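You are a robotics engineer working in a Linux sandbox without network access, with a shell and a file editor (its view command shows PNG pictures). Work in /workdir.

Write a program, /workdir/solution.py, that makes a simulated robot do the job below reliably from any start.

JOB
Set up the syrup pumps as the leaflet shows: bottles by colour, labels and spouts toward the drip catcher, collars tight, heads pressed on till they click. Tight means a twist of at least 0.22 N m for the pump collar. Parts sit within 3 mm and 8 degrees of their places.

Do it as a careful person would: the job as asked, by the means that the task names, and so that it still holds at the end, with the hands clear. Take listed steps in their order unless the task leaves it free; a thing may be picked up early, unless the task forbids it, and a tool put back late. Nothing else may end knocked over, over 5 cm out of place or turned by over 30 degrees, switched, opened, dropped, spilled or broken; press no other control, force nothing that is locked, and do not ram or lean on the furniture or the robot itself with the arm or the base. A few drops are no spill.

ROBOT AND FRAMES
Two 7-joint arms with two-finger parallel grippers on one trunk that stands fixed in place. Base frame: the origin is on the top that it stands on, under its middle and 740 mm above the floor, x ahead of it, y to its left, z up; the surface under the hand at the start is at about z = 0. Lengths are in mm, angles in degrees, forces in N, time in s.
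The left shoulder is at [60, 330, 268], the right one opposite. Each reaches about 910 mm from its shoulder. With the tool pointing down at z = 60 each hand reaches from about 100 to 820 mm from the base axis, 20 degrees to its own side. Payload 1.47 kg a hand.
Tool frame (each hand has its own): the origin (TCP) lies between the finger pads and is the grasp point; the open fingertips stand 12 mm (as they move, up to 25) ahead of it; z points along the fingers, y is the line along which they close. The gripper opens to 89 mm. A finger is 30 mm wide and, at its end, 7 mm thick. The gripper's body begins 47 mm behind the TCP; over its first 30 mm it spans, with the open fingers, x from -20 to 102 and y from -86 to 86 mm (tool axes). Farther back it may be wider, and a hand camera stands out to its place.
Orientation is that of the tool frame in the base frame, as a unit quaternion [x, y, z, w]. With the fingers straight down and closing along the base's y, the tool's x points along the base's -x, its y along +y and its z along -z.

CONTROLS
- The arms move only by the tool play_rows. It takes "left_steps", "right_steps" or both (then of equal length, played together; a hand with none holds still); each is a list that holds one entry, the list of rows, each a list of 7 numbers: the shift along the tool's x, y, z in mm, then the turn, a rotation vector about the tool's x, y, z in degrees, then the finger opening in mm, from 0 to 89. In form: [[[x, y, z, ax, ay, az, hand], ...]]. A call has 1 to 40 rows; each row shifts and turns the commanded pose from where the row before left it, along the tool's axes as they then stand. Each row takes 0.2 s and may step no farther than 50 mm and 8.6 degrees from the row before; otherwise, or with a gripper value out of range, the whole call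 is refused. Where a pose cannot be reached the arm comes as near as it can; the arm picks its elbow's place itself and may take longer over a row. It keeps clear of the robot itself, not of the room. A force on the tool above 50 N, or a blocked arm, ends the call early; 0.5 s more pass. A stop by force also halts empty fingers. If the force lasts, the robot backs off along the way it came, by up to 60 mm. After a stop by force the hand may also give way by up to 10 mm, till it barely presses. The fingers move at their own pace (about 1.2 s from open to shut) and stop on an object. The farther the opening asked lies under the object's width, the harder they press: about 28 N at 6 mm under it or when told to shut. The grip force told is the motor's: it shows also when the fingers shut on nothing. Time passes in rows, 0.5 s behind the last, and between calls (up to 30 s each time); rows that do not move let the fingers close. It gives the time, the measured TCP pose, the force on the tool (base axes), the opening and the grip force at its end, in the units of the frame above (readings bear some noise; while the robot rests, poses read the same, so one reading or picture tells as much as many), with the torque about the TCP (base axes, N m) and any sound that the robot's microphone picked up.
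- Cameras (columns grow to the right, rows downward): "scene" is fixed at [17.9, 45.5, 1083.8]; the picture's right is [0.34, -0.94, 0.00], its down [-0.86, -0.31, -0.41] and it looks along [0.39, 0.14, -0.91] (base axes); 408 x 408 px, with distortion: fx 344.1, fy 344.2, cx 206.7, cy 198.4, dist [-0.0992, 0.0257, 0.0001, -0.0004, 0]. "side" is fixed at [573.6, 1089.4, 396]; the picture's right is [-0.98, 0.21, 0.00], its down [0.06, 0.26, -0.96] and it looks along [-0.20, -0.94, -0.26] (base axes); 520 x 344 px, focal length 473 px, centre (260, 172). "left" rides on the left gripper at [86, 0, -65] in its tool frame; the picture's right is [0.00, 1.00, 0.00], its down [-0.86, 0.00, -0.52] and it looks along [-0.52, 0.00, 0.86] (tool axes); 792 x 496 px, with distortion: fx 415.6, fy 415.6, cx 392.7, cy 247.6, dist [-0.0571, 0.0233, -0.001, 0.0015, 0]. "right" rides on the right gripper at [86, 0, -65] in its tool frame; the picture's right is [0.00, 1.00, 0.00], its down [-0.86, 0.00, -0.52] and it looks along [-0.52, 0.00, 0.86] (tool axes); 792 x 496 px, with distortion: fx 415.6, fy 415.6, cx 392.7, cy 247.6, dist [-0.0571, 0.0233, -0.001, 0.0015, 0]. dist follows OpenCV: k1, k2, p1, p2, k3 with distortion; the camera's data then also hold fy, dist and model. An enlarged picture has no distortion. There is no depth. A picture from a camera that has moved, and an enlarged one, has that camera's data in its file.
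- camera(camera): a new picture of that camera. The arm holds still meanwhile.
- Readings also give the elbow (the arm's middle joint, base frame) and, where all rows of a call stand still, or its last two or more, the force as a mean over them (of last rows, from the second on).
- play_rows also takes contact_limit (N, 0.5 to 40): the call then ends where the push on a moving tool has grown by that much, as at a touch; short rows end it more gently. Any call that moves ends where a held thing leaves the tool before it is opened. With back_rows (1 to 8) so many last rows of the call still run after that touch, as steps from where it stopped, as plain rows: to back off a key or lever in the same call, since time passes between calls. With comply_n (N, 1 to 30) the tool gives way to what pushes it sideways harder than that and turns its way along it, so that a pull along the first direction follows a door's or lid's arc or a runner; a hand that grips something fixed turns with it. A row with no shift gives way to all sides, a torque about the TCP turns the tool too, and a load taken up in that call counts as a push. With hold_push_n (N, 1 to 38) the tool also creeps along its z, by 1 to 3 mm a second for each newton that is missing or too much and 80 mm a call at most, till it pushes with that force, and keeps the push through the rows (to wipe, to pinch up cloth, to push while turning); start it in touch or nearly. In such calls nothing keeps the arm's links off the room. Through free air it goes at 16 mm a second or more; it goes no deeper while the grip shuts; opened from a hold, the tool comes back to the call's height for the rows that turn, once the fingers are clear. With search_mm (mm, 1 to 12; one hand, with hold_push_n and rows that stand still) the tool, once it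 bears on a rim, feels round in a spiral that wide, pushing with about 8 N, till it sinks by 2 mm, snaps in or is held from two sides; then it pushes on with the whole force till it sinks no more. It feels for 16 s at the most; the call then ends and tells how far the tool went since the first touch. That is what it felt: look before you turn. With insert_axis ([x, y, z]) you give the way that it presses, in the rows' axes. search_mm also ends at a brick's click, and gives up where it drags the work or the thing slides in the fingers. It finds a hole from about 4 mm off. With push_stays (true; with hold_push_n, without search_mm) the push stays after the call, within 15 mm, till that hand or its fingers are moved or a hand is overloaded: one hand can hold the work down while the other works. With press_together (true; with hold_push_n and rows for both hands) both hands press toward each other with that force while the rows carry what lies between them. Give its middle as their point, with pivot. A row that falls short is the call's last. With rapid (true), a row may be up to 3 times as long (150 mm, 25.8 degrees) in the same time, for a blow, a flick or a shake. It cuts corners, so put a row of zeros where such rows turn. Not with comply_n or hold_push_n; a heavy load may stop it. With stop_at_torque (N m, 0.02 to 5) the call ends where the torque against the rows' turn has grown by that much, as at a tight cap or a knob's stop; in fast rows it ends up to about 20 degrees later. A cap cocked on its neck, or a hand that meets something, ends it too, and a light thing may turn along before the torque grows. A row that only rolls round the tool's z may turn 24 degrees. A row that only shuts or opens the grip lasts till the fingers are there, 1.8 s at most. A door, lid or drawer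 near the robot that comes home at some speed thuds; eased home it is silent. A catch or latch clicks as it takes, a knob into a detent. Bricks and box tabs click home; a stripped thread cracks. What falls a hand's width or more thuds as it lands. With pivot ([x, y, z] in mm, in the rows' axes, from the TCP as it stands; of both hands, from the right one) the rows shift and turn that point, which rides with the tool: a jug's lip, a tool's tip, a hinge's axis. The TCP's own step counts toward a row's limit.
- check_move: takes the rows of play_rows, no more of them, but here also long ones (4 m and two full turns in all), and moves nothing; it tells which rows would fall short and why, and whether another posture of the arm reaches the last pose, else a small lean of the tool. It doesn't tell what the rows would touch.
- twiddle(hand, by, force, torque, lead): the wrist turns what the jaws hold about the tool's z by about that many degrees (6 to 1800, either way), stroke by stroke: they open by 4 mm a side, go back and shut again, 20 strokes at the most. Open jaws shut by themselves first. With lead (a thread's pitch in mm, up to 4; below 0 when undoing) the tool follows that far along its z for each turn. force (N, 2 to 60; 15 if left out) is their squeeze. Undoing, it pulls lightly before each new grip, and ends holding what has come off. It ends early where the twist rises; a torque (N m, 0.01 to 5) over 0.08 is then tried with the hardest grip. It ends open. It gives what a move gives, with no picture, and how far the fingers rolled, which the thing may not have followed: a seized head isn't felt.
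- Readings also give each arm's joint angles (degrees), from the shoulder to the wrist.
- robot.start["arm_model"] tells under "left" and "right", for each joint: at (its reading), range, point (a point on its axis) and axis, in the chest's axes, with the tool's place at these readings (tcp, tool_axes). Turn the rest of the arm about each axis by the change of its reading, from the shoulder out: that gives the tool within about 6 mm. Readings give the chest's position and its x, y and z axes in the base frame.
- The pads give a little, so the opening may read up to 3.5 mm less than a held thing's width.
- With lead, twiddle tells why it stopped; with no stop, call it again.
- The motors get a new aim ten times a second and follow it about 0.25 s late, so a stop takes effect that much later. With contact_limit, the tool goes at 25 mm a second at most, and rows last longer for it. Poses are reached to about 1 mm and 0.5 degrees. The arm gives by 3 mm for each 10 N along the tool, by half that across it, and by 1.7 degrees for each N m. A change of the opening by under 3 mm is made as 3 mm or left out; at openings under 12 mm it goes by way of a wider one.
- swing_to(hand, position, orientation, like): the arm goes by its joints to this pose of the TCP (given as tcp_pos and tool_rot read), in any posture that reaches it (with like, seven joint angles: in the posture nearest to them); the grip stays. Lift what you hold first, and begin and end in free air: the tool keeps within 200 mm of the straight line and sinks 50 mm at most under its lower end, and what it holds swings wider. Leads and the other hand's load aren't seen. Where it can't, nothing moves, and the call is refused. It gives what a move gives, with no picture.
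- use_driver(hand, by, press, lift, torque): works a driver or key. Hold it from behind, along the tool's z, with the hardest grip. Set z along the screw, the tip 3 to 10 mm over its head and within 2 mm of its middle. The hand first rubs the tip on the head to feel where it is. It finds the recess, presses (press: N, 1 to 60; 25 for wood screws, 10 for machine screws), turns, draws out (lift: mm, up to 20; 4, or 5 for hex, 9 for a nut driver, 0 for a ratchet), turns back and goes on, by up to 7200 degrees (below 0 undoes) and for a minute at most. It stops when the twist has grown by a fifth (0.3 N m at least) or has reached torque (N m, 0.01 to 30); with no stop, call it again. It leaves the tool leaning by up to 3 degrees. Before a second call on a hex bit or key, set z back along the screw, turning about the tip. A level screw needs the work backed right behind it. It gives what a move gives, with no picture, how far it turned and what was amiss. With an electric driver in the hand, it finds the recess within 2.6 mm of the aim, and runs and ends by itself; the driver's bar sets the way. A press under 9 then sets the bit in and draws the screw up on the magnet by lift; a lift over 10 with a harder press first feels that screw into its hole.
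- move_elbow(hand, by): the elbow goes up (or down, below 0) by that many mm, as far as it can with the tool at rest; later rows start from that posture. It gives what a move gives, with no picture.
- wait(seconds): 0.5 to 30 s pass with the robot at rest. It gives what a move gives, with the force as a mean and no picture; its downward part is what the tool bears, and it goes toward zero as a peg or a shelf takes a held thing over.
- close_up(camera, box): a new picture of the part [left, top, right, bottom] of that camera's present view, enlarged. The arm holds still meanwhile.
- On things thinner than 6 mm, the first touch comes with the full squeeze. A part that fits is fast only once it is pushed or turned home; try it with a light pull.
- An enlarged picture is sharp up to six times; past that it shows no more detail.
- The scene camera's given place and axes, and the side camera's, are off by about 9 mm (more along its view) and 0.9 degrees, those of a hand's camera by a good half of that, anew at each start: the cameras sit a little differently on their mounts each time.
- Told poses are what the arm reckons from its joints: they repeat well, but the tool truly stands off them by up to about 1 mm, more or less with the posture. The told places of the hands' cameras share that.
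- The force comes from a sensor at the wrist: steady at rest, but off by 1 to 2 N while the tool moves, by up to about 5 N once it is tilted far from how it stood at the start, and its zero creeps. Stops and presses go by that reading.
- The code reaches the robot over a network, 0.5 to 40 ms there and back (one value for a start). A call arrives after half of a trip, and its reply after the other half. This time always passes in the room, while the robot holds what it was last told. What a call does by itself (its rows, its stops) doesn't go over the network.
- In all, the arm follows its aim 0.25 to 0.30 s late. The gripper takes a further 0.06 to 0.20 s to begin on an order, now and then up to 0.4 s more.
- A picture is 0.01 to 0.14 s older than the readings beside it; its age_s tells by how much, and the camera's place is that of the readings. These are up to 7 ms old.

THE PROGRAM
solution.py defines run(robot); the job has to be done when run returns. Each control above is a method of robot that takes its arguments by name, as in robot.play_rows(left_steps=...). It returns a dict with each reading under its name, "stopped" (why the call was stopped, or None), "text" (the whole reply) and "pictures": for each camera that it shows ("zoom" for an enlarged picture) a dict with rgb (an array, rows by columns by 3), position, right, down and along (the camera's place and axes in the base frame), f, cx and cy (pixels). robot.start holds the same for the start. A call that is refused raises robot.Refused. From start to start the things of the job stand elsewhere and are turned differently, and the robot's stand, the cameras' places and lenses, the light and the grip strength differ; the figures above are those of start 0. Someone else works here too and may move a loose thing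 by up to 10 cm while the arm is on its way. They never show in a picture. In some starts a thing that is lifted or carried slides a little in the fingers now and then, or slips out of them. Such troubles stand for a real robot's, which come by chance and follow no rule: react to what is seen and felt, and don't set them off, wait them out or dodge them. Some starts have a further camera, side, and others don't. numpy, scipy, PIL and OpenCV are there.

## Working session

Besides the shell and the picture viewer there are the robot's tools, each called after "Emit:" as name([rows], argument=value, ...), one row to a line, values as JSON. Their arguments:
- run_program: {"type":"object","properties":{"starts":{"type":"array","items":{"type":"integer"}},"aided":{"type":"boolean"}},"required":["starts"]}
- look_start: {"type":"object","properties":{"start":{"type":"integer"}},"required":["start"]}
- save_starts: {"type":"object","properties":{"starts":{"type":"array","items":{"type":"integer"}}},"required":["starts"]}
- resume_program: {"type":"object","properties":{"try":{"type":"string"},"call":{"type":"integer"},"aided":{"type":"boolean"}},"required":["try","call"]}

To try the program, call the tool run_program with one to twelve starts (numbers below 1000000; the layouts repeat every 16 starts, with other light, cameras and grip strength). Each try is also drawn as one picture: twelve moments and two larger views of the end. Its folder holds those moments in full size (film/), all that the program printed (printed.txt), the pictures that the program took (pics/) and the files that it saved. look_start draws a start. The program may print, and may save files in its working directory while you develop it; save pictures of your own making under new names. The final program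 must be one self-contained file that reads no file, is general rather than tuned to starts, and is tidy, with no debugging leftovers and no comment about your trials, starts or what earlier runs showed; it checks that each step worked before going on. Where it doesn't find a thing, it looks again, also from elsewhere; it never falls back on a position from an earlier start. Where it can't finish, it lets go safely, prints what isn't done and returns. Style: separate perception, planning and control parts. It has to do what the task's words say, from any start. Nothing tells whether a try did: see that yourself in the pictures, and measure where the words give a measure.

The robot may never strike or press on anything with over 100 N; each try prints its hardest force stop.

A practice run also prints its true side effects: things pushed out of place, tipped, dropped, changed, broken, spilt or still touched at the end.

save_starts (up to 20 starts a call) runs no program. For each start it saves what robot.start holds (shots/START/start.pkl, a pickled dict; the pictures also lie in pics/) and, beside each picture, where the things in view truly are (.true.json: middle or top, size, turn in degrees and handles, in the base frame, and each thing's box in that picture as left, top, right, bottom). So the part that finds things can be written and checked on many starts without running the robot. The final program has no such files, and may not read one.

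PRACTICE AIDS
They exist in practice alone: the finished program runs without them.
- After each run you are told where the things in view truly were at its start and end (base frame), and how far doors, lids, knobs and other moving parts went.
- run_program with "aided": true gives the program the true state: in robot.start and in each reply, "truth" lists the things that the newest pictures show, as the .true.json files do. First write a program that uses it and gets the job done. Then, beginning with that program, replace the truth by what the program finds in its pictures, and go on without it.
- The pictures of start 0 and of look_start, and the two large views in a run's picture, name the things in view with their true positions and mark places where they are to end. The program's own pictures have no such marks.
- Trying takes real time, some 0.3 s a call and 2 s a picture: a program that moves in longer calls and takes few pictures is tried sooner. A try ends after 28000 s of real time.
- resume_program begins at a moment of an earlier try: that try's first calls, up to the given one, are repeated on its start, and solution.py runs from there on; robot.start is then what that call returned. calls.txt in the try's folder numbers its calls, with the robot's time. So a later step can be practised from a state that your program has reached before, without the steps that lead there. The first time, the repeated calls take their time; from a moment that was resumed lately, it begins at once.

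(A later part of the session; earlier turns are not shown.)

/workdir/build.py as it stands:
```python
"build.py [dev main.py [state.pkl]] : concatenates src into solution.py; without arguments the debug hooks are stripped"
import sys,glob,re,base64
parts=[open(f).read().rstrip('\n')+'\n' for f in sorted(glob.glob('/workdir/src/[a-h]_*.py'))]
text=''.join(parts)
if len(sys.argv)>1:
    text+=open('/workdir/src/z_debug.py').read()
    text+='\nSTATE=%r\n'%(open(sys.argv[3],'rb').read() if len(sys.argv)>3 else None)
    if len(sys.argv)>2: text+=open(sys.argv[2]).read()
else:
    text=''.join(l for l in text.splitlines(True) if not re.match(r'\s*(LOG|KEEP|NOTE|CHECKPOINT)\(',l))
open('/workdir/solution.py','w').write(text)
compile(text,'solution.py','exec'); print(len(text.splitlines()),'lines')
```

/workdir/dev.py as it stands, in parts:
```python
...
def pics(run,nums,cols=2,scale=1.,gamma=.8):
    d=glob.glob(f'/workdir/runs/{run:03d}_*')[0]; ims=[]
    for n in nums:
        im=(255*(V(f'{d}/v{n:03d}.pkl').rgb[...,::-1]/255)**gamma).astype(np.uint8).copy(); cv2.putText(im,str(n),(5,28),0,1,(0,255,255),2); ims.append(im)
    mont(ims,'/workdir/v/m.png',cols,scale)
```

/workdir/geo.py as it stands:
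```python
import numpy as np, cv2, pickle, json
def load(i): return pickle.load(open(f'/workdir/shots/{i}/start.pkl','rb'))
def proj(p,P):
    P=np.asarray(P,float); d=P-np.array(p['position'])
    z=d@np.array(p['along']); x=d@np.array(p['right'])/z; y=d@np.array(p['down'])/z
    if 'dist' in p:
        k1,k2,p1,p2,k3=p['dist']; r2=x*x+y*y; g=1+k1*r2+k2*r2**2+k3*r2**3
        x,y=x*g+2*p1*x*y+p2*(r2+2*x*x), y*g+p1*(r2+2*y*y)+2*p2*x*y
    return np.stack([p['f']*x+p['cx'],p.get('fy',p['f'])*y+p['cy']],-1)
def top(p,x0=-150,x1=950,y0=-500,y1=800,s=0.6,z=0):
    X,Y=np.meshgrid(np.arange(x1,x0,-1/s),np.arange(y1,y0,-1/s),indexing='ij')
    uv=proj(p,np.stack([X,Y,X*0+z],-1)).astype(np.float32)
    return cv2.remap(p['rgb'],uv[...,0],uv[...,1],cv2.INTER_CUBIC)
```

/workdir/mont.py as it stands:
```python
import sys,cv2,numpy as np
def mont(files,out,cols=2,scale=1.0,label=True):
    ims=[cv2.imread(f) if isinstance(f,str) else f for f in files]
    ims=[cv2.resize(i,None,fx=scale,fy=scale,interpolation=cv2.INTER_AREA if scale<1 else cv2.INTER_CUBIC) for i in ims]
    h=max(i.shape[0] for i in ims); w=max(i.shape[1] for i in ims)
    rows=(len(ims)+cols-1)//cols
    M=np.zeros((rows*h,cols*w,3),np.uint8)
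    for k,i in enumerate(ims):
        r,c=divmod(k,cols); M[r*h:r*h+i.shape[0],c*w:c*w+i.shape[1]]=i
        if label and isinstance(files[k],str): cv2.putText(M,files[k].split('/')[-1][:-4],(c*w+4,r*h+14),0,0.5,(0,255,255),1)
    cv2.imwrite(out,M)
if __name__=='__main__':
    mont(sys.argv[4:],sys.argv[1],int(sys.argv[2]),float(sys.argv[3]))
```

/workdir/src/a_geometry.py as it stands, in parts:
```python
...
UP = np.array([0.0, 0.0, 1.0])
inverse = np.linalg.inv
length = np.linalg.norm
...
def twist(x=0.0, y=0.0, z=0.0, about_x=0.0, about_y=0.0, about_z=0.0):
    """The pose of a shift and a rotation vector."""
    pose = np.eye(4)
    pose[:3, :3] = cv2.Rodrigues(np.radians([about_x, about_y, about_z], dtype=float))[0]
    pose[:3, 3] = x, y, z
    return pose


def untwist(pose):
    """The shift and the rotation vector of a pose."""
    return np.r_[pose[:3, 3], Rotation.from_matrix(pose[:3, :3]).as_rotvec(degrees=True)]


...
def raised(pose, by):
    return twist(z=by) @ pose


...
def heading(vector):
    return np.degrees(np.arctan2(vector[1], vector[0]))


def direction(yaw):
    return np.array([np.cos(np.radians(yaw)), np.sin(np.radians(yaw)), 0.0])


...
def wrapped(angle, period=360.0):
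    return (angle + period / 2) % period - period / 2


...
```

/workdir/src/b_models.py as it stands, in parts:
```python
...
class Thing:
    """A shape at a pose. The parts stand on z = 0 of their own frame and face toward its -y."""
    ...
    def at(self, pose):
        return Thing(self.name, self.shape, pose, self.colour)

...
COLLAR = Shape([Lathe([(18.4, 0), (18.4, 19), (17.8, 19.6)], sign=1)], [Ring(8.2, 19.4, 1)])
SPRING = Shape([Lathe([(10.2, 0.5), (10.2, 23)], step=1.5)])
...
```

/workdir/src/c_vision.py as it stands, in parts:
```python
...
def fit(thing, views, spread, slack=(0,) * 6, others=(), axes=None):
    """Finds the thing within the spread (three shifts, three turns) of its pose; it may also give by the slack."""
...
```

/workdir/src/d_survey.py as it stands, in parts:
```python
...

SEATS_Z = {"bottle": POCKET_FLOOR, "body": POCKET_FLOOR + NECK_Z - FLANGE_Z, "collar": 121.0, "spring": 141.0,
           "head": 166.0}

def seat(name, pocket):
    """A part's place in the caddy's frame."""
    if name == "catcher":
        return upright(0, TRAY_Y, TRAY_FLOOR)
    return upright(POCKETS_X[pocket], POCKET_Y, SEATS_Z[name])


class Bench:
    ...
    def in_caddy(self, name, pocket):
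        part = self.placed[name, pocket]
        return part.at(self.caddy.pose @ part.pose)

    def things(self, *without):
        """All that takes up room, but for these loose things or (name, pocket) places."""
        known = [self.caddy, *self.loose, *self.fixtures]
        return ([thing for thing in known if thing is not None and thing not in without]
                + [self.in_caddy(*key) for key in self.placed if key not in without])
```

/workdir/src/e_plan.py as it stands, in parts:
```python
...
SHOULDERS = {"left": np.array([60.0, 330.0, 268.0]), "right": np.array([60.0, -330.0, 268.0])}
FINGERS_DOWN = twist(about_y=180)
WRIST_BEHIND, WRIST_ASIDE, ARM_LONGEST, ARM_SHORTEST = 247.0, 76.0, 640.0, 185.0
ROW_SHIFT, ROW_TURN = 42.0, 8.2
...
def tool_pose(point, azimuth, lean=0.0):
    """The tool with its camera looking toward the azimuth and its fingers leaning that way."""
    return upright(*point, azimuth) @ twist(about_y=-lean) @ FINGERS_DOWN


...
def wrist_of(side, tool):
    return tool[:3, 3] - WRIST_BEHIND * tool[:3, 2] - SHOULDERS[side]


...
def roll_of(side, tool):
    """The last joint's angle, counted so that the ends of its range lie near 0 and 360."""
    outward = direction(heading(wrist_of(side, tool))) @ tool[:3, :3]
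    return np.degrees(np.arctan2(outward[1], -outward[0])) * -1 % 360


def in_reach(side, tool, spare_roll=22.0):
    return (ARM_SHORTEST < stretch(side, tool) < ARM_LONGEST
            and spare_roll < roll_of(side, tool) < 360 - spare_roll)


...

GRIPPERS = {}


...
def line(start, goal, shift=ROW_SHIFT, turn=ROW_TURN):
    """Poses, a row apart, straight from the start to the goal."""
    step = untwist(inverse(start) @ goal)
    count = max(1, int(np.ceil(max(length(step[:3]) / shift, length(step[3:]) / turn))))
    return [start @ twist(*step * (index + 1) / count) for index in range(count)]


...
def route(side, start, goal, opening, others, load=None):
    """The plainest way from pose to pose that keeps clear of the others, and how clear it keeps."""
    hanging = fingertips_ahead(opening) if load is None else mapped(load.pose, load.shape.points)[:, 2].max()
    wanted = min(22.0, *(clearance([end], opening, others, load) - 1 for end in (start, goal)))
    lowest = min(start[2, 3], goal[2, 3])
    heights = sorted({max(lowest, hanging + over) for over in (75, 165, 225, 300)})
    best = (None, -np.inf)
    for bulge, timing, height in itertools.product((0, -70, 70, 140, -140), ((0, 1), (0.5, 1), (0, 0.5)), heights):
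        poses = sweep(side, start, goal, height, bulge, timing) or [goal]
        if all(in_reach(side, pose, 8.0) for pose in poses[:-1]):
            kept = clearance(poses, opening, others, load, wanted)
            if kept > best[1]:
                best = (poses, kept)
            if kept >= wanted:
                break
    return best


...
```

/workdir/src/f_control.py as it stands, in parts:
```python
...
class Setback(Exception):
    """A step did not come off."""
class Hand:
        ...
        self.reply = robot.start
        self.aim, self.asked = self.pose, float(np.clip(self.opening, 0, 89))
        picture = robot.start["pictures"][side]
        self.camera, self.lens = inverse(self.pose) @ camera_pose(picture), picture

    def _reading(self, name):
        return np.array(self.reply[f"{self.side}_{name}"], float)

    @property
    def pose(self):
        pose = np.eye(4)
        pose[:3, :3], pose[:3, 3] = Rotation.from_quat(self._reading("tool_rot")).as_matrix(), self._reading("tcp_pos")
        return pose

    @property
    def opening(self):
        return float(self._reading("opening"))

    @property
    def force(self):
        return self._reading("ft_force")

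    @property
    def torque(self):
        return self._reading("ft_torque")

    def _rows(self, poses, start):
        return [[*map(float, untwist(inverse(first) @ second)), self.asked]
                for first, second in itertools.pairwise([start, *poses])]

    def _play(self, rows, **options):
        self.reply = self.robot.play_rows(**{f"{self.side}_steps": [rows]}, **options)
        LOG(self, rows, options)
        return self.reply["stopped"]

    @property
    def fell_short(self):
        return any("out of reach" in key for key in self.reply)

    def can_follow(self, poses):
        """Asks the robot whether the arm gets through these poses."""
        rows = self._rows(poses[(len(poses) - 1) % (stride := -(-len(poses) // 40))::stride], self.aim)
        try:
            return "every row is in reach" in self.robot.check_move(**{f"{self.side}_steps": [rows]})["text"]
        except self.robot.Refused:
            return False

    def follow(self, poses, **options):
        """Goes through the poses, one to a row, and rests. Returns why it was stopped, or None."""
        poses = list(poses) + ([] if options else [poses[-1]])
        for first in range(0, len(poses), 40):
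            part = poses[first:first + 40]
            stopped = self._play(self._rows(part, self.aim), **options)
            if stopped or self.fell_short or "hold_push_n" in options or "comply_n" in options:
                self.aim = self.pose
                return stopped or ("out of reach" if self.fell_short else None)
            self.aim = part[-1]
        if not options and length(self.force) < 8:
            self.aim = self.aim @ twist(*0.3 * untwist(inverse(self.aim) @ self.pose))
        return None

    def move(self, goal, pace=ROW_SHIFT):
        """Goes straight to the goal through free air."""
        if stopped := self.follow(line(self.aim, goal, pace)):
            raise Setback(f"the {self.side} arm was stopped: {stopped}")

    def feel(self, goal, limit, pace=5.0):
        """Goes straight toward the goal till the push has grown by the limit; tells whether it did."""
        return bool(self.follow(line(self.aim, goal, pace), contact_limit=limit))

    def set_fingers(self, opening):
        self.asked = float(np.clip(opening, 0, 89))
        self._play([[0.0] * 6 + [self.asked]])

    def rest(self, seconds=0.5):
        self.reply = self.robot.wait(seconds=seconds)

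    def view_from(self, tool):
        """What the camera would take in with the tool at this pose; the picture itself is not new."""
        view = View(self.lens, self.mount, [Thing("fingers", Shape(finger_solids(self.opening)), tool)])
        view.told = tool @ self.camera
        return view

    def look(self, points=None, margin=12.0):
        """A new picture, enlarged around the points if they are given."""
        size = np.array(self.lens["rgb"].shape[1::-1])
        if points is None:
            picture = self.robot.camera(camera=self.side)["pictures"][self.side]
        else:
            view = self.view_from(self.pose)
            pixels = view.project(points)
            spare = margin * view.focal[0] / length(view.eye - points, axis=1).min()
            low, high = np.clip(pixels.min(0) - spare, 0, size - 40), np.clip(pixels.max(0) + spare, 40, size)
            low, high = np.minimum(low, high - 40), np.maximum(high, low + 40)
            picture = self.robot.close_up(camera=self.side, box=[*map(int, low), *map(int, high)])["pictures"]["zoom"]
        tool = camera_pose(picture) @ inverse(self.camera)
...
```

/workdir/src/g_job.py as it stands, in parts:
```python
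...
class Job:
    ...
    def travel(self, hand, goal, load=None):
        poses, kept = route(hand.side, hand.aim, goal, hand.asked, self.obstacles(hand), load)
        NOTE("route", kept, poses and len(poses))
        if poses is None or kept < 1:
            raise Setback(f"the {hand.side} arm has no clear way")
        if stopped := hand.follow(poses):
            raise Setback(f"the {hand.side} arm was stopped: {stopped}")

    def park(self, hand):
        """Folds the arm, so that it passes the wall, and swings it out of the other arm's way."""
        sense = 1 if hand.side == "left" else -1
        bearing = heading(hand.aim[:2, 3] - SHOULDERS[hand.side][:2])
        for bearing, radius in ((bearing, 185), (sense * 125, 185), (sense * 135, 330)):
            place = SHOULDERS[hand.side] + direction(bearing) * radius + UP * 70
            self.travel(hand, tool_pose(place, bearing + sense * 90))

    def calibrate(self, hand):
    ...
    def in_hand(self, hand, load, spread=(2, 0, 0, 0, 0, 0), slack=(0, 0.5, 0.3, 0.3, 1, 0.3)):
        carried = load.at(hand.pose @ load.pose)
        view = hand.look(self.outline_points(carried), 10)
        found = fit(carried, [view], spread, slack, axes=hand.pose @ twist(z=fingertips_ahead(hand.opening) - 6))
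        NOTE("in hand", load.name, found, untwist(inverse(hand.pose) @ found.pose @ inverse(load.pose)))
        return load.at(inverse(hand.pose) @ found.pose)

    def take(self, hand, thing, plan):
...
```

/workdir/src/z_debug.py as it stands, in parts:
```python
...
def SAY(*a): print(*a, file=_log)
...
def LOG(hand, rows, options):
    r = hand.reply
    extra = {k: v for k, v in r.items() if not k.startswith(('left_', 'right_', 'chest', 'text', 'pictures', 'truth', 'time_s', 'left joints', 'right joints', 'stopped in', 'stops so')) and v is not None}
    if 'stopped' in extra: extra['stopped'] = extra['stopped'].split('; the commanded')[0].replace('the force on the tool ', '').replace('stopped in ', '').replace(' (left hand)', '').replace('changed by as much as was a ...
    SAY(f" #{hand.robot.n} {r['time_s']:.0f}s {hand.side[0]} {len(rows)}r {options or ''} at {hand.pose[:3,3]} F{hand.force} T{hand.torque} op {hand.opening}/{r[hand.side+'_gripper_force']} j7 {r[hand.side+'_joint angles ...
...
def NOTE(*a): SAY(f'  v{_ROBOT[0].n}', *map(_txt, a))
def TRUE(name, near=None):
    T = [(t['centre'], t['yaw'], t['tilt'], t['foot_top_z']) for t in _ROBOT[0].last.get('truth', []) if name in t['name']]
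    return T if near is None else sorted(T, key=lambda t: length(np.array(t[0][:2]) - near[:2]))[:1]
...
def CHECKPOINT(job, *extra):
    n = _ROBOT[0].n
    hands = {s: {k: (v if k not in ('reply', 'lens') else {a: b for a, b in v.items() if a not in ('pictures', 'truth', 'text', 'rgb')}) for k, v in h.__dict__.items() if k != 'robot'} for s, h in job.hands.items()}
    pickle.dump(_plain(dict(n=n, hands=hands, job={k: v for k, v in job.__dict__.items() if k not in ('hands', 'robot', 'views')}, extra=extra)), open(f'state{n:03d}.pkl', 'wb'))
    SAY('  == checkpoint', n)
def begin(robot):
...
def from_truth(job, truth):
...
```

```bash
cd /workdir
sed -i 's/"collar": 121.0, "spring": 141.0/"collar": 125.0, "spring": 144.6/; s/"head": 166.0/"head": 168.0/' src/d_survey.py
cat > x/t7.py <<'EOF'
def run(robot):
    job,(place,)=begin(robot); robot=job.robot; robot.n=168
    L=job.hands['left']; b=job.bench
    L.reply=robot.start; L.aim=L.pose
    b.placed['collar',0]=Thing('collar',COLLAR,seat('collar',0))
    def aim(load,place):
        view=L.look(); t=b.in_caddy('body',0)
        m=fit(t,[view],(2,2,0,0,0,0),others=[load.at(L.pose@load.pose)]+b.things(('body',0)))
        t=b.in_caddy('collar',0)
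        c=fit(t,[view],(2,2,0,0,0,0),others=[load.at(L.pose@load.pose)]+b.things(('collar',0)))
        NOTE('stem',m,'collar',c)
        place=place.copy(); place[:2,3]=m.pose[:2,3]; return place
    t=[t for t in b.loose if t.name=='spring' and abs(t.pose[0,3]-302)<5][0]
    plan=job.plan(t,0)
    load=job.take(L,t,plan)
    job.travel(L, raised(plan.place,72)@inverse(load.pose), load)
    place=aim(load,plan.place)
    L.move(raised(place,50)@inverse(load.pose),10)
    L.feel(raised(L.aim,-54),3,4); L.rest(); NOTE(L.force, (L.pose@load.pose)[:3,3]); L.look()
    L.set_fingers(30); L.move(raised(L.aim,70)); L.look(); NOTE(TRUE('spring',place[:,3]))
    b.placed['spring',0]=Thing('spring',SPRING,seat('spring',0))
    t=[t for t in b.loose if t.name=='head' and t.pose[0,3]>250][0]
    plan=job.plan(t,0)
    load=job.take(L,t,plan)
    job.travel(L, raised(plan.place,50)@inverse(load.pose), load)
    place=aim(load,plan.place)
    load=job.in_hand(L,load)
    CHECKPOINT(job,load,place)
    L.move(raised(place,26)@inverse(load.pose),10); L.look()
    for i in range(14):
        L.feel(raised(L.aim,-2.5),12,1.25); L.rest(); NOTE(L.force, (L.pose@load.pose)[:3,3]-place[:3,3])
    L.look(); NOTE(TRUE('head',place[:,3]))
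    L.set_fingers(42); L.move(raised(L.aim,60)); L.look(); NOTE(TRUE('head',place[:,3]),TRUE('spring',place[:,3]))
EOF
python3 build.py dev x/t7.py runs/014_start3/state149.pkl
```

```text
1199 lines
```

Emit:
resume_program(try="015_start3", call=168, aided=true)

```text
start 3: the program ran to its end; ended at 438 s after 60 calls; force stops 0; side effects: none; picture: runs/016_start3/film.png
truly, at the start (base frame, mm): syrup caddy middle [444.0, 181.0, 17.0], turned -156.0 degrees; drip catcher middle [325.0, -113.0, 9.0], turned -135.0 degrees; syrup bottle middle [410.0, 453.0, 64.0], turned -5.0 degrees; pump body middle [719.0, 392.0, 99.0], turned -137.0 degrees; pump spring middle [186.0, 228.0, 12.0], turned 21.0 degrees; syrup bottle middle [715.0, 598.0, 64.0], turned -125.0 degrees; pump body middle [671.0, 348.0, 99.0], turned -137.0 degrees; pump spring middle [302.0, 250.0, 12.0], turned 72.0 degrees; syrup bottle middle [509.0, 386.0, 64.0], turned -48.0 degrees; pump body middle [623.0, 304.0, 99.0], turned -137.0 degrees; pump spring middle [35.0, 163.0, 12.0], turned -126.0 degrees; pump collar middle [195.0, 127.0, 10.0], turned 101.0 degrees; pump collar middle [100.0, 133.0, 10.0], turned -39.0 degrees; pump collar middle [116.0, 55.0, 10.0], turned -85.0 degrees; pump head middle [282.0, 43.0, 14.0], turned -151.0 degrees; pump head middle [204.0, -38.0, 14.0], turned -170.0 degrees
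truly, at the end (base frame, mm): syrup caddy middle [444.0, 181.0, 17.0], turned -156.0 degrees; drip catcher middle [428.0, 216.0, 17.0], turned -156.0 degrees; syrup bottle middle [535.0, 186.0, 74.0], turned -156.0 degrees; pump body middle [535.0, 187.0, 108.0], turned -158.0 degrees; pump spring middle [186.0, 228.0, 12.0], turned 21.0 degrees; syrup bottle middle [457.0, 152.0, 74.0], turned -156.0 degrees; pump body middle [458.0, 152.0, 109.0], turned -156.0 degrees; pump spring middle [535.0, 187.0, 157.0], turned 83.0 degrees; syrup bottle middle [380.0, 117.0, 74.0], turned -157.0 degrees; pump body middle [380.0, 117.0, 109.0], turned -172.0 degrees; pump spring middle [35.0, 163.0, 12.0], turned -126.0 degrees; pump collar middle [535.0, 186.0, 135.0], turned 132.0 degrees; pump collar middle [100.0, 133.0, 10.0], turned -39.0 degrees; pump collar middle [116.0, 55.0, 10.0], turned -85.0 degrees; pump head middle [526.0, 204.0, 189.0], turned -152.0 degrees; pump head middle [204.0, -38.0, 14.0], turned -170.0 degrees
```

```bash
cd /workdir && cat runs/016_start3/log.txt | cut -c1-220
```

```text
  v168 plans 400 15 12 8.66
  v168 route 22.00 12
 #169 371s l 13r  at [300.5 230.7 105.6] F[-0.2  0.7 -0.6] T[-0.1  -0.04 -0.01] op 36.0/0.1 j7 -64 
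  v170 sight spring [[301.79 251.06  -0.  ] yaw 72.00 tilt 0.0 share 0.99 n 72] [ 0.95  0.53 -0.    0.   -0.    0.  ]
 #171 372s l 2r  at [300.9 236.1  85.4] F[-0.2  0.6 -0.7] T[-0.08 -0.04  0.  ] op 36.0/0.1 j7 -63 
 #172 375s l 11r {'contact_limit': 6} at [301.6 247.4  32. ] F[ 0.1  0.4 -0.6] T[-0.05  0.    0.  ] op 36.0/0.0 j7 -56 
 #173 377s l 1r  at [301.6 247.4  32. ] F[ 0.   0.4 -0.6] T[-0.06  0.    0.  ] op 21.2/16.0 j7 -57 
 #174 379s l 6r  at [301.8 247.8  92. ] F[-0.1  0.7 -0.7] T[-0.08 -0.02 -0.01] op 21.2/16.0 j7 -65 
  v175 in hand spring [[301.73 251.75  60.11] yaw 72.00 tilt 0.1 share 0.90 n 58] [-0.25  0.22 -0.05 -0.03 -0.07  0.01]
  v175 route 22.00 12
 #176 382s l 13r  at [536.8 182.9 248.1] F[-0.2  0.4 -0.8] T[-0.06 -0.02 -0.02] op 21.2/16.5 j7 -54 
  v177 stem [[534.41 188.76  26.39] yaw -156.24 tilt 0.0 share 0.98 n 55] collar [[534.32 188.45 124.39] yaw -156.24 tilt 0.0 share 0.76 n 82]
 #178 384s l 4r  at [534.6 184.7 225.6] F[-0.3  0.8 -1. ] T[-0.08 -0.04 -0.01] op 21.2/16.2 j7 -53 
 #179 387s l 14r {'contact_limit': 3} at [535.3 184.7 176.9] F[-0.7  0.8 -0.4] T[-0.09 -0.06 -0.01] op 21.2/16.1 j7 -51 {'stopped': 'row 14: touch'}
  v180 [-0.4  0.6 -0.9] [534.5  188.48 144.91]
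 #182 389s l 1r  at [535.4 184.6 176.8] F[-0.4  0.7 -1.1] T[-0.07 -0.05 -0.01] op 30.4/0.0 j7 -51 
 #183 390s l 3r  at [534.6 185.1 247. ] F[-0.2  0.6 -0.9] T[-0.06 -0.02 -0.01] op 30.4/0.1 j7 -54 
  v184 (((534.00 186.00 157.00) 83.00 0 (145.00 169.00)))
  v184 plans 4 270 0 2.54
  v184 route 22.00 15
 #185 394s l 16r  at [292.   24.5 109.4] F[-0.2  0.6 -0.7] T[-0.1  -0.04 -0.01] op 48.5/0.0 j7 -13 
  v186 sight head [[291.88  26.55   0.  ] yaw -150.61 tilt 0.0 share 0.90 n 103] [-0.67 -0.83  0.   -0.    0.    0.39]
 #187 395s l 2r  at [292.2  26.4  89. ] F[-0.2  1.  -0.6] T[-0.15 -0.04  0.01] op 48.5/0.1 j7 -10 
 #188 398s l 11r {'contact_limit': 6} at [292.3  26.4  34.2] F[ 0.   0.8 -0.4] T[-0.12 -0.01  0.  ] op 48.5/0.1 j7 -1 
 #189 400s l 1r  at [292.4  26.4  34.3] F[-0.1  0.7 -0.3] T[-0.11 -0.02  0.  ] op 31.6/22.3 j7 -1 
 #190 402s l 5r  at [292.1  26.7  94.4] F[-0.3  0.5 -1. ] T[-0.07 -0.05 -0.01] op 31.6/22.0 j7 -11 
  v191 in hand head [[291.78  27.04  60.23] yaw -150.49 tilt 0.9 share 0.80 n 97] [-0.58  0.14 -0.13  0.04  0.86 -0.12]
  v191 route 22.00 16
 #192 406s l 17r  at [536.8 187.1 251.3] F[ 0.   0.9 -0.9] T[-0.14 -0.01  0.01] op 31.6/21.2 j7 -48 
  v193 stem [[534.39 187.98  26.39] yaw -156.24 tilt 0.0 share 0.86 n 29] collar [[534.44 187.6  124.39] yaw -156.24 tilt 0.0 share 0.79 n 63]
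  v194 in hand head [[535.92 188.51 217.36] yaw -156.04 tilt 0.2 share 0.44 n 99] [-0.56  0.07 -0.21 -0.02 -0.14 -0.01]
  == checkpoint 194
 #195 408s l 4r  at [535.1 186.5 227.9] F[-0.3  0.5 -0.9] T[-0.08 -0.04 -0.01] op 31.6/21.3 j7 -47 
 #197 408s l 2r {'contact_limit': 12} at [535.5 186.4 225.5] F[-0.1  0.6 -0.7] T[-0.08 -0.01  0.  ] op 31.6/21.9 j7 -47 
  v198 [-0.2  0.8 -0.7] [ 0.33 -0.17 24.37]
 #199 410s l 2r {'contact_limit': 12} at [535.1 186.5 223.1] F[-0.2  0.9 -1.1] T[-0.13 -0.04  0.  ] op 31.6/21.6 j7 -47 
  v200 [-0.3  1.  -0.9] [-0.17 -0.07 21.77]
 #201 412s l 2r {'contact_limit': 12} at [535.2 186.5 220.2] F[ 0.4  0.8 -0.9] T[-0.1   0.06  0.01] op 31.6/21.7 j7 -47 
  v202 [ 0.   0.8 -0.9] [-0.07 -0.17 18.97]
 #203 414s l 2r {'contact_limit': 12} at [535.5 186.2 218.2] F[-0.6  1.   0.1] T[-0.11 -0.05  0.  ] op 31.6/21.7 j7 -47 
  v204 [-0.6  1.   0.2] [ 0.23 -0.37 16.87]
 #205 416s l 2r {'contact_limit': 12} at [535.4 186.5 217.7] F[-0.6  1.3  2.8] T[-0.1  -0.04  0.01] op 31.6/21.3 j7 -47 
  v206 [-1.   1.2  3.1] [ 0.52 -0.05 16.27]
 #207 418s l 2r {'contact_limit': 12} at [535.5 186.7 217. ] F[-1.2  1.3  5.1] T[-0.08 -0.02  0.  ] op 31.6/21.9 j7 -47 
  v208 [-1.   1.4  5. ] [ 0.38  0.11 15.57]
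 #209 420s l 2r {'contact_limit': 12} at [536.4 186.6 216.3] F[-1.8  1.2  8.2] T[-0.05  0.03  0.01] op 31.6/20.9 j7 -47 
  v210 [-1.8  1.5  8.2] [ 1.28  0.01 14.97]
 #211 422s l 2r {'contact_limit': 12} at [535.4 187.2 211.5] F[-1.1  1.2  4.7] T[-0.11  0.    0.01] op 31.6/21.7 j7 -47 
  v212 [-0.9  1.1  4.5] [ 0.28  0.61 10.17]
 #213 424s l 2r {'contact_limit': 12} at [536.2 187.2 210.6] F[-1.6  1.3  6.4] T[-0.05  0.05  0.01] op 31.6/21.7 j7 -47 
  v214 [-1.6  1.4  6.3] [1.12 0.65 9.27]
 #215 426s l 2r {'contact_limit': 12} at [536.7 186.8 210.1] F[-2.3  2.   9.8] T[-0.04  0.06  0.01] op 31.6/21.8 j7 -47 
  v216 [-1.7  1.3  8.6] [1.27 0.03 8.87]
 #217 428s l 2r {'contact_limit': 12} at [536.9 187.2 209.6] F[-2.7  1.7 12.8] T[-0.04  0.09  0.01] op 31.6/21.5 j7 -47 
  v218 [-2.7  1.9 12.7] [1.83 0.7  8.27]
 #219 430s l 2r {'contact_limit': 12} at [537.2 186.9 209.2] F[-3.7  1.6 16. ] T[-0.03  0.15  0.  ] op 31.6/21.9 j7 -47 
  v220 [-3.5  1.8 15.9] [2.39 0.36 7.86]
 #221 432s l 2r {'contact_limit': 12} at [537.9 186.6 209.1] F[-4.   1.8 18.8] T[-0.07  0.11  0.  ] op 31.6/21.3 j7 -47 
  v222 [-4.1  2.  18.7] [2.98 0.08 7.66]
 #223 434s l 2r {'contact_limit': 12} at [538.2 186.5 208.6] F[-4.6  2.1 21.8] T[-0.09  0.15  0.  ] op 31.6/21.2 j7 -47 
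  v224 [-4.3  2.2 21.5] [ 3.4  -0.21  7.26]
  v225 (((528.00 203.00 190.00) -152.00 2 (174.00 205.00)))
 #226 437s l 1r  at [537.8 186.4 208.7] F[-0.3  0.4 -0.7] T[-0.07 -0.05  0.  ] op 42.3/0.0 j7 -47 
 #227 438s l 3r  at [534.9 187.4 254.7] F[ 0.1  0.7 -0.5] T[-0.11  0.    0.01] op 42.3/0.0 j7 -48 
  v228 (((526.00 204.00 189.00) -152.00 1 (174.00 204.00))) (((535.00 187.00 157.00) 83.00 0 (145.00 169.00)))
```

```bash
cd /workdir && python3 -c "
from dev import *
pics(16,[170,175,184,186,193,196,225,228],cols=3,scale=.66,gamma=.6)"
```

```text
(no output)
```

View /workdir/v/m.png

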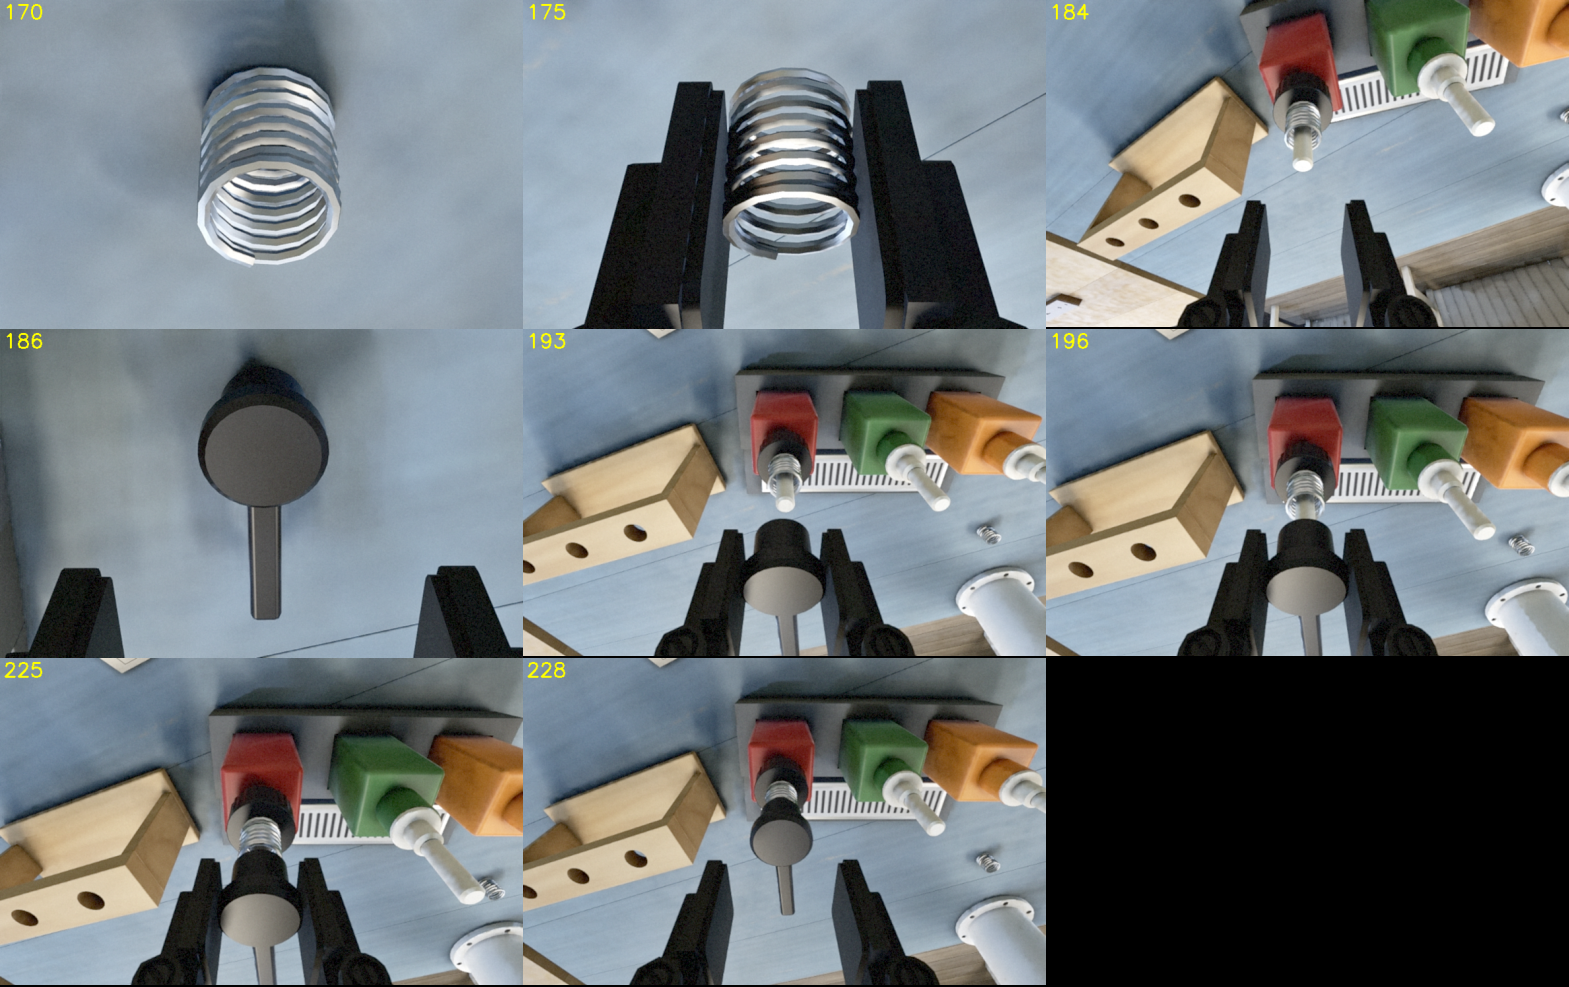

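```bash
cd /workdir && cat > x/t8.py <<'EOF'
def run(robot):
    job,(load,place)=begin(robot); robot=job.robot
    L=job.hands['left']; b=job.bench
    L.move(raised(place,26)@inverse(load.pose),10)
    L.feel(raised(L.aim,-25),3,2); NOTE(L.force, (L.pose@load.pose)[:3,3]-place[:3,3])
    for f in (6,12,18,24,30,36):
        L.follow([L.aim]*10,hold_push_n=f); NOTE(L.force, untwist(inverse(place)@L.pose@load.pose))
        L.look(); NOTE(TRUE('head',place[:,3]),TRUE('body',place[:,3]))
    SAY(L.reply['text'][-300:])
    L.follow([L.aim]*10,hold_push_n=2)
    L.set_fingers(42); L.move(raised(L.aim,60)); L.look(); NOTE(TRUE('head',place[:,3]),TRUE('spring',place[:,3]))
EOF
python3 build.py dev x/t8.py runs/016_start3/state194.pkl
```

```text
1177 lines
```

Emit:
resume_program(try="016_start3", call=194, aided=true)

```text
start 3: the program ran to its end; ended at 431 s after 18 calls; force stops 0; side effects: none; picture: runs/017_start3/film.png
truly, at the start (base frame, mm): syrup caddy middle [444.0, 181.0, 17.0], turned -156.0 degrees; drip catcher middle [325.0, -113.0, 9.0], turned -135.0 degrees; syrup bottle middle [410.0, 453.0, 64.0], turned -5.0 degrees; pump body middle [719.0, 392.0, 99.0], turned -137.0 degrees; pump spring middle [186.0, 228.0, 12.0], turned 21.0 degrees; syrup bottle middle [715.0, 598.0, 64.0], turned -125.0 degrees; pump body middle [671.0, 348.0, 99.0], turned -137.0 degrees; pump spring middle [302.0, 250.0, 12.0], turned 72.0 degrees; syrup bottle middle [509.0, 386.0, 64.0], turned -48.0 degrees; pump body middle [623.0, 304.0, 99.0], turned -137.0 degrees; pump spring middle [35.0, 163.0, 12.0], turned -126.0 degrees; pump collar middle [195.0, 127.0, 10.0], turned 101.0 degrees; pump collar middle [100.0, 133.0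, 10.0], turned -39.0 degrees; pump collar middle [116.0, 55.0, 10.0], turned -85.0 degrees; pump head middle [282.0, 43.0, 14.0], turned -151.0 degrees; pump head middle [204.0, -38.0, 14.0], turned -170.0 degrees
truly, at the end (base frame, mm): syrup caddy middle [444.0, 181.0, 17.0], turned -156.0 degrees; drip catcher middle [428.0, 217.0, 17.0], turned -156.0 degrees; syrup bottle middle [535.0, 187.0, 74.0], turned -156.0 degrees; pump body middle [535.0, 187.0, 108.0], turned -158.0 degrees; pump spring middle [186.0, 228.0, 12.0], turned 21.0 degrees; syrup bottle middle [457.0, 152.0, 74.0], turned -156.0 degrees; pump body middle [458.0, 152.0, 109.0], turned -156.0 degrees; pump spring middle [535.0, 187.0, 157.0], turned 81.0 degrees; syrup bottle middle [380.0, 117.0, 74.0], turned -157.0 degrees; pump body middle [380.0, 117.0, 109.0], turned -172.0 degrees; pump spring middle [35.0, 163.0, 12.0], turned -126.0 degrees; pump collar middle [535.0, 187.0, 135.0], turned 132.0 degrees; pump collar middle [100.0, 133.0, 10.0], turned -39.0 degrees; pump collar middle [116.0, 55.0, 10.0], turned -85.0 degrees; pump head middle [527.0, 205.0, 184.0], turned -156.0 degrees; pump head middle [204.0, -38.0, 14.0], turned -170.0 degrees
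```

```bash
cd /workdir && cat runs/017_start3/log.txt | cut -c1-260
```

```text
 #195 407s l 4r  at [535.1 186.5 227.3] F[-0.4  0.5 -0.9] T[-0.08 -0.06 -0.01] op 31.6/22.0 j7 -47 
 #196 409s l 13r {'contact_limit': 3} at [535.1 186.5 218.2] F[-0.3  0.7 -0.8] T[-0.09 -0.03  0.  ] op 31.6/22.0 j7 -47 {'stopped': 'row 8: touch'}
  v196 [-0.3  0.7 -0.8] [-0.17 -0.07 16.87]
 #197 412s l 10r {'hold_push_n': 6} at [536.1 186.4 217.6] F[-1.7  1.4  6.6] T[-0.08  0.01  0.  ] op 31.6/22.0 j7 -47 
  v197 [-1.7  1.4  6.6] [-0.91  0.58 16.27 -0.04  0.35  0.19]
  v198 (((528.00 203.00 197.00) -156.00 1 (183.00 212.00))) (((535.00 186.00 109.00) -158.00 0 (27.00 190.00)))
 #199 415s l 10r {'hold_push_n': 12} at [537.1 186.7 210.6] F[-2.3  1.9 12.4] T[-0.09  0.13  0.  ] op 31.6/22.3 j7 -47 
  v199 [-2.3  1.9 12.4] [-2.02  0.82  9.26  0.15  0.47  0.19]
  v200 (((529.00 204.00 190.00) -156.00 1 (176.00 205.00))) (((536.00 186.00 109.00) -158.00 1 (27.00 190.00)))
 #201 417s l 10r {'hold_push_n': 18} at [538.2 186.7 209.9] F[-3.7  2.3 18.3] T[-0.1   0.12  0.  ] op 31.6/22.2 j7 -47 
  v201 [-3.7  2.3 18.3] [-3.13  1.29  8.56  0.19  0.63  0.1 ]
  v202 (((530.00 204.00 190.00) -156.00 1 (175.00 204.00))) (((537.00 186.00 109.00) -158.00 1 (27.00 191.00)))
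 #203 420s l 10r {'hold_push_n': 24} at [539.  186.4 208.2] F[-4.1  2.  23.6] T[-0.12  0.07  0.02] op 31.6/22.3 j7 -47 
  v203 [-4.1  2.  23.6] [-3.89  2.11  6.86  0.57  0.88  0.19]
  v204 (((530.00 203.00 189.00) -156.00 3 (174.00 205.00))) (((537.00 186.00 109.00) -158.00 1 (27.00 191.00)))
 #205 422s l 10r {'hold_push_n': 30} at [540.  186.3 201.8] F[-4.6  2.3 26.8] T[-0.14  0.03 -0.01] op 31.6/21.8 j7 -47 
  v205 [-4.6  2.3 26.8] [-4.95  2.65  0.46  0.64  1.2   0.19]
  v206 (((531.00 204.00 189.00) -156.00 3 (173.00 205.00))) (((537.00 186.00 109.00) -158.00 1 (27.00 191.00)))
 #207 426s l 10r {'hold_push_n': 36} at [537.9 185.3 169.6] F[-5.   0.3 22.6] T[-0.24  0.34 -0.02] op 28.1/15.1 j7 -47 {'heard': 'snap'}
  v207 [-5.   0.3 22.6] [ -2.1    2.65 -31.75   0.53   0.31  -0.06]
  v208 (((528.00 204.00 184.00) -156.00 1 (170.00 198.00))) (((536.00 186.00 108.00) -158.00 0 (27.00 190.00)))
: 0.1
right_joint angles: [-55.2, -56.6, -46.4, 122.5, -38.0, 101.1, -48.6]
right_elbow: [-99.9, -166.9, 459.0]
left joints allow a turn about the tool's z of: [130.0, -220.0]
chest position: [-0.1, 0.0, 267.9]
chest axes: [[1.0, 0.0, 0.0004], [0.0, 1.0, 0.0001], [-0.0004, -0.0001, 1.0]]
heard: snap
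 #209 428s l 10r {'hold_push_n': 2} at [535.8 186.6 169.6] F[ 0.9 -0.9  1.9] T[-0.22 -0.13 -0.01] op 28.1/15.0 j7 -47 
 #210 429s l 1r  at [535.7 187.6 168.9] F[0.5 0.1 1.8] T[-0.15  0.    0.01] op 42.0/0.4 j7 -47 
 #211 430s l 3r  at [535.5 187.2 227.2] F[-0.1  0.7 -0.5] T[-0.11 -0.02  0.  ] op 42.0/0.0 j7 -48 
  v212 (((527.00 205.00 184.00) -156.00 1 (170.00 199.00))) (((535.00 187.00 157.00) 81.00 0 (145.00 169.00)))
```

```bash
cd /workdir
python3 - <<'EOF'
s=open('/workdir/src/d_survey.py').read()
s=s.replace('"head": 168.0','"head": 170.0')
open('/workdir/src/d_survey.py','w').write(s)

s=open('/workdir/src/f_control.py').read()
a=s.index('    def can_follow'); b=s.index('    def view_from')
s=s[:a]+'''    @property
    def heard(self):
        return str(self.reply.get("heard") or "")

    @property
    def wound_up(self):
        """Whether the last joint stands a turn away from where the plans take it to be."""
        roll = 180 + self._reading("joint angles")[6] * (1 if self.side == "left" else -1)
        return abs(roll - roll_of(self.side, self.pose)) > 150

    def can_follow(self, poses):
        """Asks the robot whether the arm gets through these poses."""
        stride = -(-len(poses) // 40)
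        rows = self._rows(poses[(len(poses) - 1) % stride::stride], self.aim)
        try:
            reply = self.robot.check_move(**{f"{self.side}_steps": [rows]})
            NOTE("check", reply["text"][:300])
        except self.robot.Refused:
            return False
        return "every row is in reach" in reply["text"]

    def follow(self, poses, **options):
        """Goes through the poses, one to a row, and rests. Returns why it was stopped, or None."""
        poses = list(poses) + ([] if options else [poses[-1]])
        for first in range(0, len(poses), 40):
            part = poses[first:first + 40]
            stopped = self._play(self._rows(part, self.aim), **options)
            if stopped or self.fell_short or "hold_push_n" in options:
                self.aim = self.pose
                return stopped or ("out of reach" if self.fell_short else None)
            self.aim = part[-1]
        if not options and length(self.force) < 8:
            self.aim = self.aim @ twist(*0.3 * untwist(inverse(self.aim) @ self.pose))
        return None

    def go(self, poses):
        """Goes through the poses in free air."""
        if stopped := self.follow(poses):
            raise Setback(f"the {self.side} arm was stopped: {stopped}")

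    def move(self, goal, pace=ROW_SHIFT):
        self.go(line(self.aim, goal, pace))

    def feel(self, goal, limit, pace=4.0):
        """Goes straight toward the goal till the push has grown by the limit; tells whether it did."""
        stopped = self.follow(line(self.aim, goal, pace), contact_limit=limit)
        if stopped and "force" not in stopped:
            raise Setback(f"the {self.side} arm was stopped: {stopped}")
        return bool(stopped)

    def press(self, force, rows, shift=(0.0, 0.0), **options):
        """Pushes straight down with the force, and meanwhile shifts by so much in the level."""
        poses = [twist(*np.multiply(shift, min(1.0, (row + 1) / max(rows - 2, 1)))) @ self.aim for row in range(rows)]
        self.follow(poses, hold_push_n=force, insert_axis=(-UP @ self.aim[:3, :3]).tolist(), **options)

    def screw(self, by, torque, lead):
        """Turns what lies between the fingers, stroke by stroke. Returns how far, and why it stopped."""
        self.reply = self.robot.twiddle(hand=self.side, by=by, force=15, torque=torque, lead=lead)
        LOG(self, [], {})
        self.aim, self.asked = self.pose, self.opening
        return abs(self.reply.get("fingers rolled", 0.0)), self.reply["stopped"] or ""

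    def swing(self, goal):
        """Goes by the joints to the goal, into a plain posture with the elbow up."""
        bearing = heading(wrist_of(self.side, goal))
        last = (roll_of(self.side, goal) - 180) * (1 if self.side == "left" else -1)
        first = bearing + self.first_joint_at_zero
        try:
            self.reply = self.robot.swing_to(hand=self.side, position=goal[:3, 3].tolist(),
                                             orientation=Rotation.from_matrix(goal[:3, :3]).as_quat().tolist(),
                                             like=[first, -10.0, 0.0, 100.0, 0.0, 80.0, last])
        except self.robot.Refused as refusal:
            raise Setback(f"the {self.side} arm cannot change its posture") from refusal
        self.aim = self.pose

    def set_fingers(self, opening):
        self.asked = float(np.clip(opening, 0, 89))
        self._play([[0.0] * 6 + [self.asked]])

'''+s[b:]
open('/workdir/src/f_control.py','w').write(s)
EOF
python3 - <<'EOF'
from geo import *
for i in (0,3,13):
    s=load(i)
    for h in ('left','right'):
        print(h,s[h+'_tcp_pos'],s[h+'_joint angles'],s[h+'_elbow'])
m=s['arm_model']['left']; print(m if len(str(m))<1500 else str(m)[:1500])
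print([ (j['range']) for j in s['arm_model']['right']['joints']] if 'joints' in m else '')
EOF
```

```text
left [380.0, 516.1, 296.5] [-60.1, -23.7, 25.0, 126.4, 10.1, 75.5, 140.4] [42.0, 255.0, 555.8]
right [387.1, 58.0, 334.4] [45.7, 5.7, 4.4, 92.6, -0.5, 81.6, -129.8] [114.0, -269.1, 554.0]
left [417.5, 513.7, 329.4] [-60.1, -17.4, 28.0, 115.8, 8.2, 79.7, 145.4] [60.3, 280.0, 562.2]
right [461.9, -14.4, 385.9] [28.1, 8.4, 11.3, 81.0, -1.6, 90.8, -140.7] [138.0, -277.0, 550.0]
left [363.5, 286.8, 309.3] [49.4, -40.7, -29.5, 133.3, -18.8, 83.9, -151.7] [-21.9, 465.0, 520.1]
right [461.0, -43.3, 364.5] [27.9, 3.4, 8.0, 90.6, -0.5, 85.9, -144.1] [117.9, -291.1, 557.1]
{'at': [49.35, -40.66, -29.48, 133.27, -18.85, 83.9, -151.74], 'range': [[-175.0, 175.0], [-116.0, 118.0], [-175.0, 175.0], [-3.0, 181.0], [-175.0, 175.0], [-95.0, 178.0], [-175.0, 175.0]], 'point': [[60.0, 330.0, 0.0], [60.0, 330.0, 0.0], [-64.4, 474.9, 222.3], [-22.2, 465.4, 252.1], [296.6, 322.6, 288.4], [296.6, 322.6, 288.4], [363.5, 286.8, 191.3]], 'axis': [[0.0, 0.0, -1.0], [0.7587, 0.6514, 0.0], [0.4245, -0.4944, -0.7585], [0.4173, 0.8503, -0.3207], [-0.876, 0.4703, 0.1069], [0.473, 0.881, 0.0006], [0.0003, -0.0008, 1.0]], 'slides': [False, False, False, False, False, False, False], 'tcp': [363.5, 286.9, 41.5], 'tool_axes': [[-1.0, -0.0005, 0.0003], [-0.0005, 1.0, 0.0008], [-0.0003, 0.0008, -1.0]]}
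```

```bash
cd /workdir && python3 - <<'EOF'
s=open('/workdir/src/f_control.py').read()
s=s.replace('''        roll = 180 + self._reading("joint angles")[6] * (1 if self.side == "left" else -1)
''','''        roll = 180 + self._reading("joint angles")[6] * SENSES[self.side]
''')
s=s.replace('''        bearing = heading(wrist_of(self.side, goal))
        last = (roll_of(self.side, goal) - 180) * (1 if self.side == "left" else -1)
        first = bearing + self.first_joint_at_zero
''','''        first = -heading(wrist_of(self.side, goal)) * SENSES[self.side]
        last = (roll_of(self.side, goal) - 180) * SENSES[self.side]
''')
open('/workdir/src/f_control.py','w').write(s)
s=open('/workdir/src/e_plan.py').read()
s=s.replace('''FINGERS_DOWN =''','''SENSES = {"left": 1, "right": -1}
FINGERS_DOWN =''',1)
s=s.replace('''    best = (None, -np.inf)
''','''    spare_roll = min(15.0, *(abs(wrapped(roll_of(side, end))) for end in (start, goal))) - 3
    best = (None, -np.inf)
''').replace("in_reach(side, pose, 8.0) for pose in poses[:-1]","in_reach(side, pose, spare_roll) for pose in poses[:-1]")
s=s.replace('''GRIPPERS = {}
''','''def fan(side, radius, height, turn, bearings):
    """Poses round the shoulder from which the camera looks down on the table."""
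    return [tool_pose((*(SHOULDERS[side] + radius * direction(bearing))[:2], height), bearing + turn, -18.0)
            for bearing in bearings]


GRIPPERS = {}
''')
open('/workdir/src/e_plan.py','w').write(s)
EOF
cat > x/s1.py <<'EOF'
def run(robot):
    job,_=begin(robot); robot=job.robot
    L,R=job.hands['left'],job.hands['right']
    job.park(R)
    T=list(robot.start['truth'])
    for tool in fan('left',470,350,-90,range(48,-81,-16)):
        job.travel(L,tool); L.look(); T+=robot.last.get('truth',[])
    NOTE('second')
    for tool in fan('left',300,350,90,range(-80,49,32)):
        job.travel(L,tool); L.look(); T+=robot.last.get('truth',[])
    from_truth(job, robot.start['truth'])
    NOTE('calib')
    job.calibrate(L)
    pickle.dump(list({(t['name'],tuple(t['centre'])):t for t in T}.values()),open('truth.pkl','wb'))
    CHECKPOINT(job)
EOF
python3 build.py dev x/s1.py
```

```text
1229 lines
```

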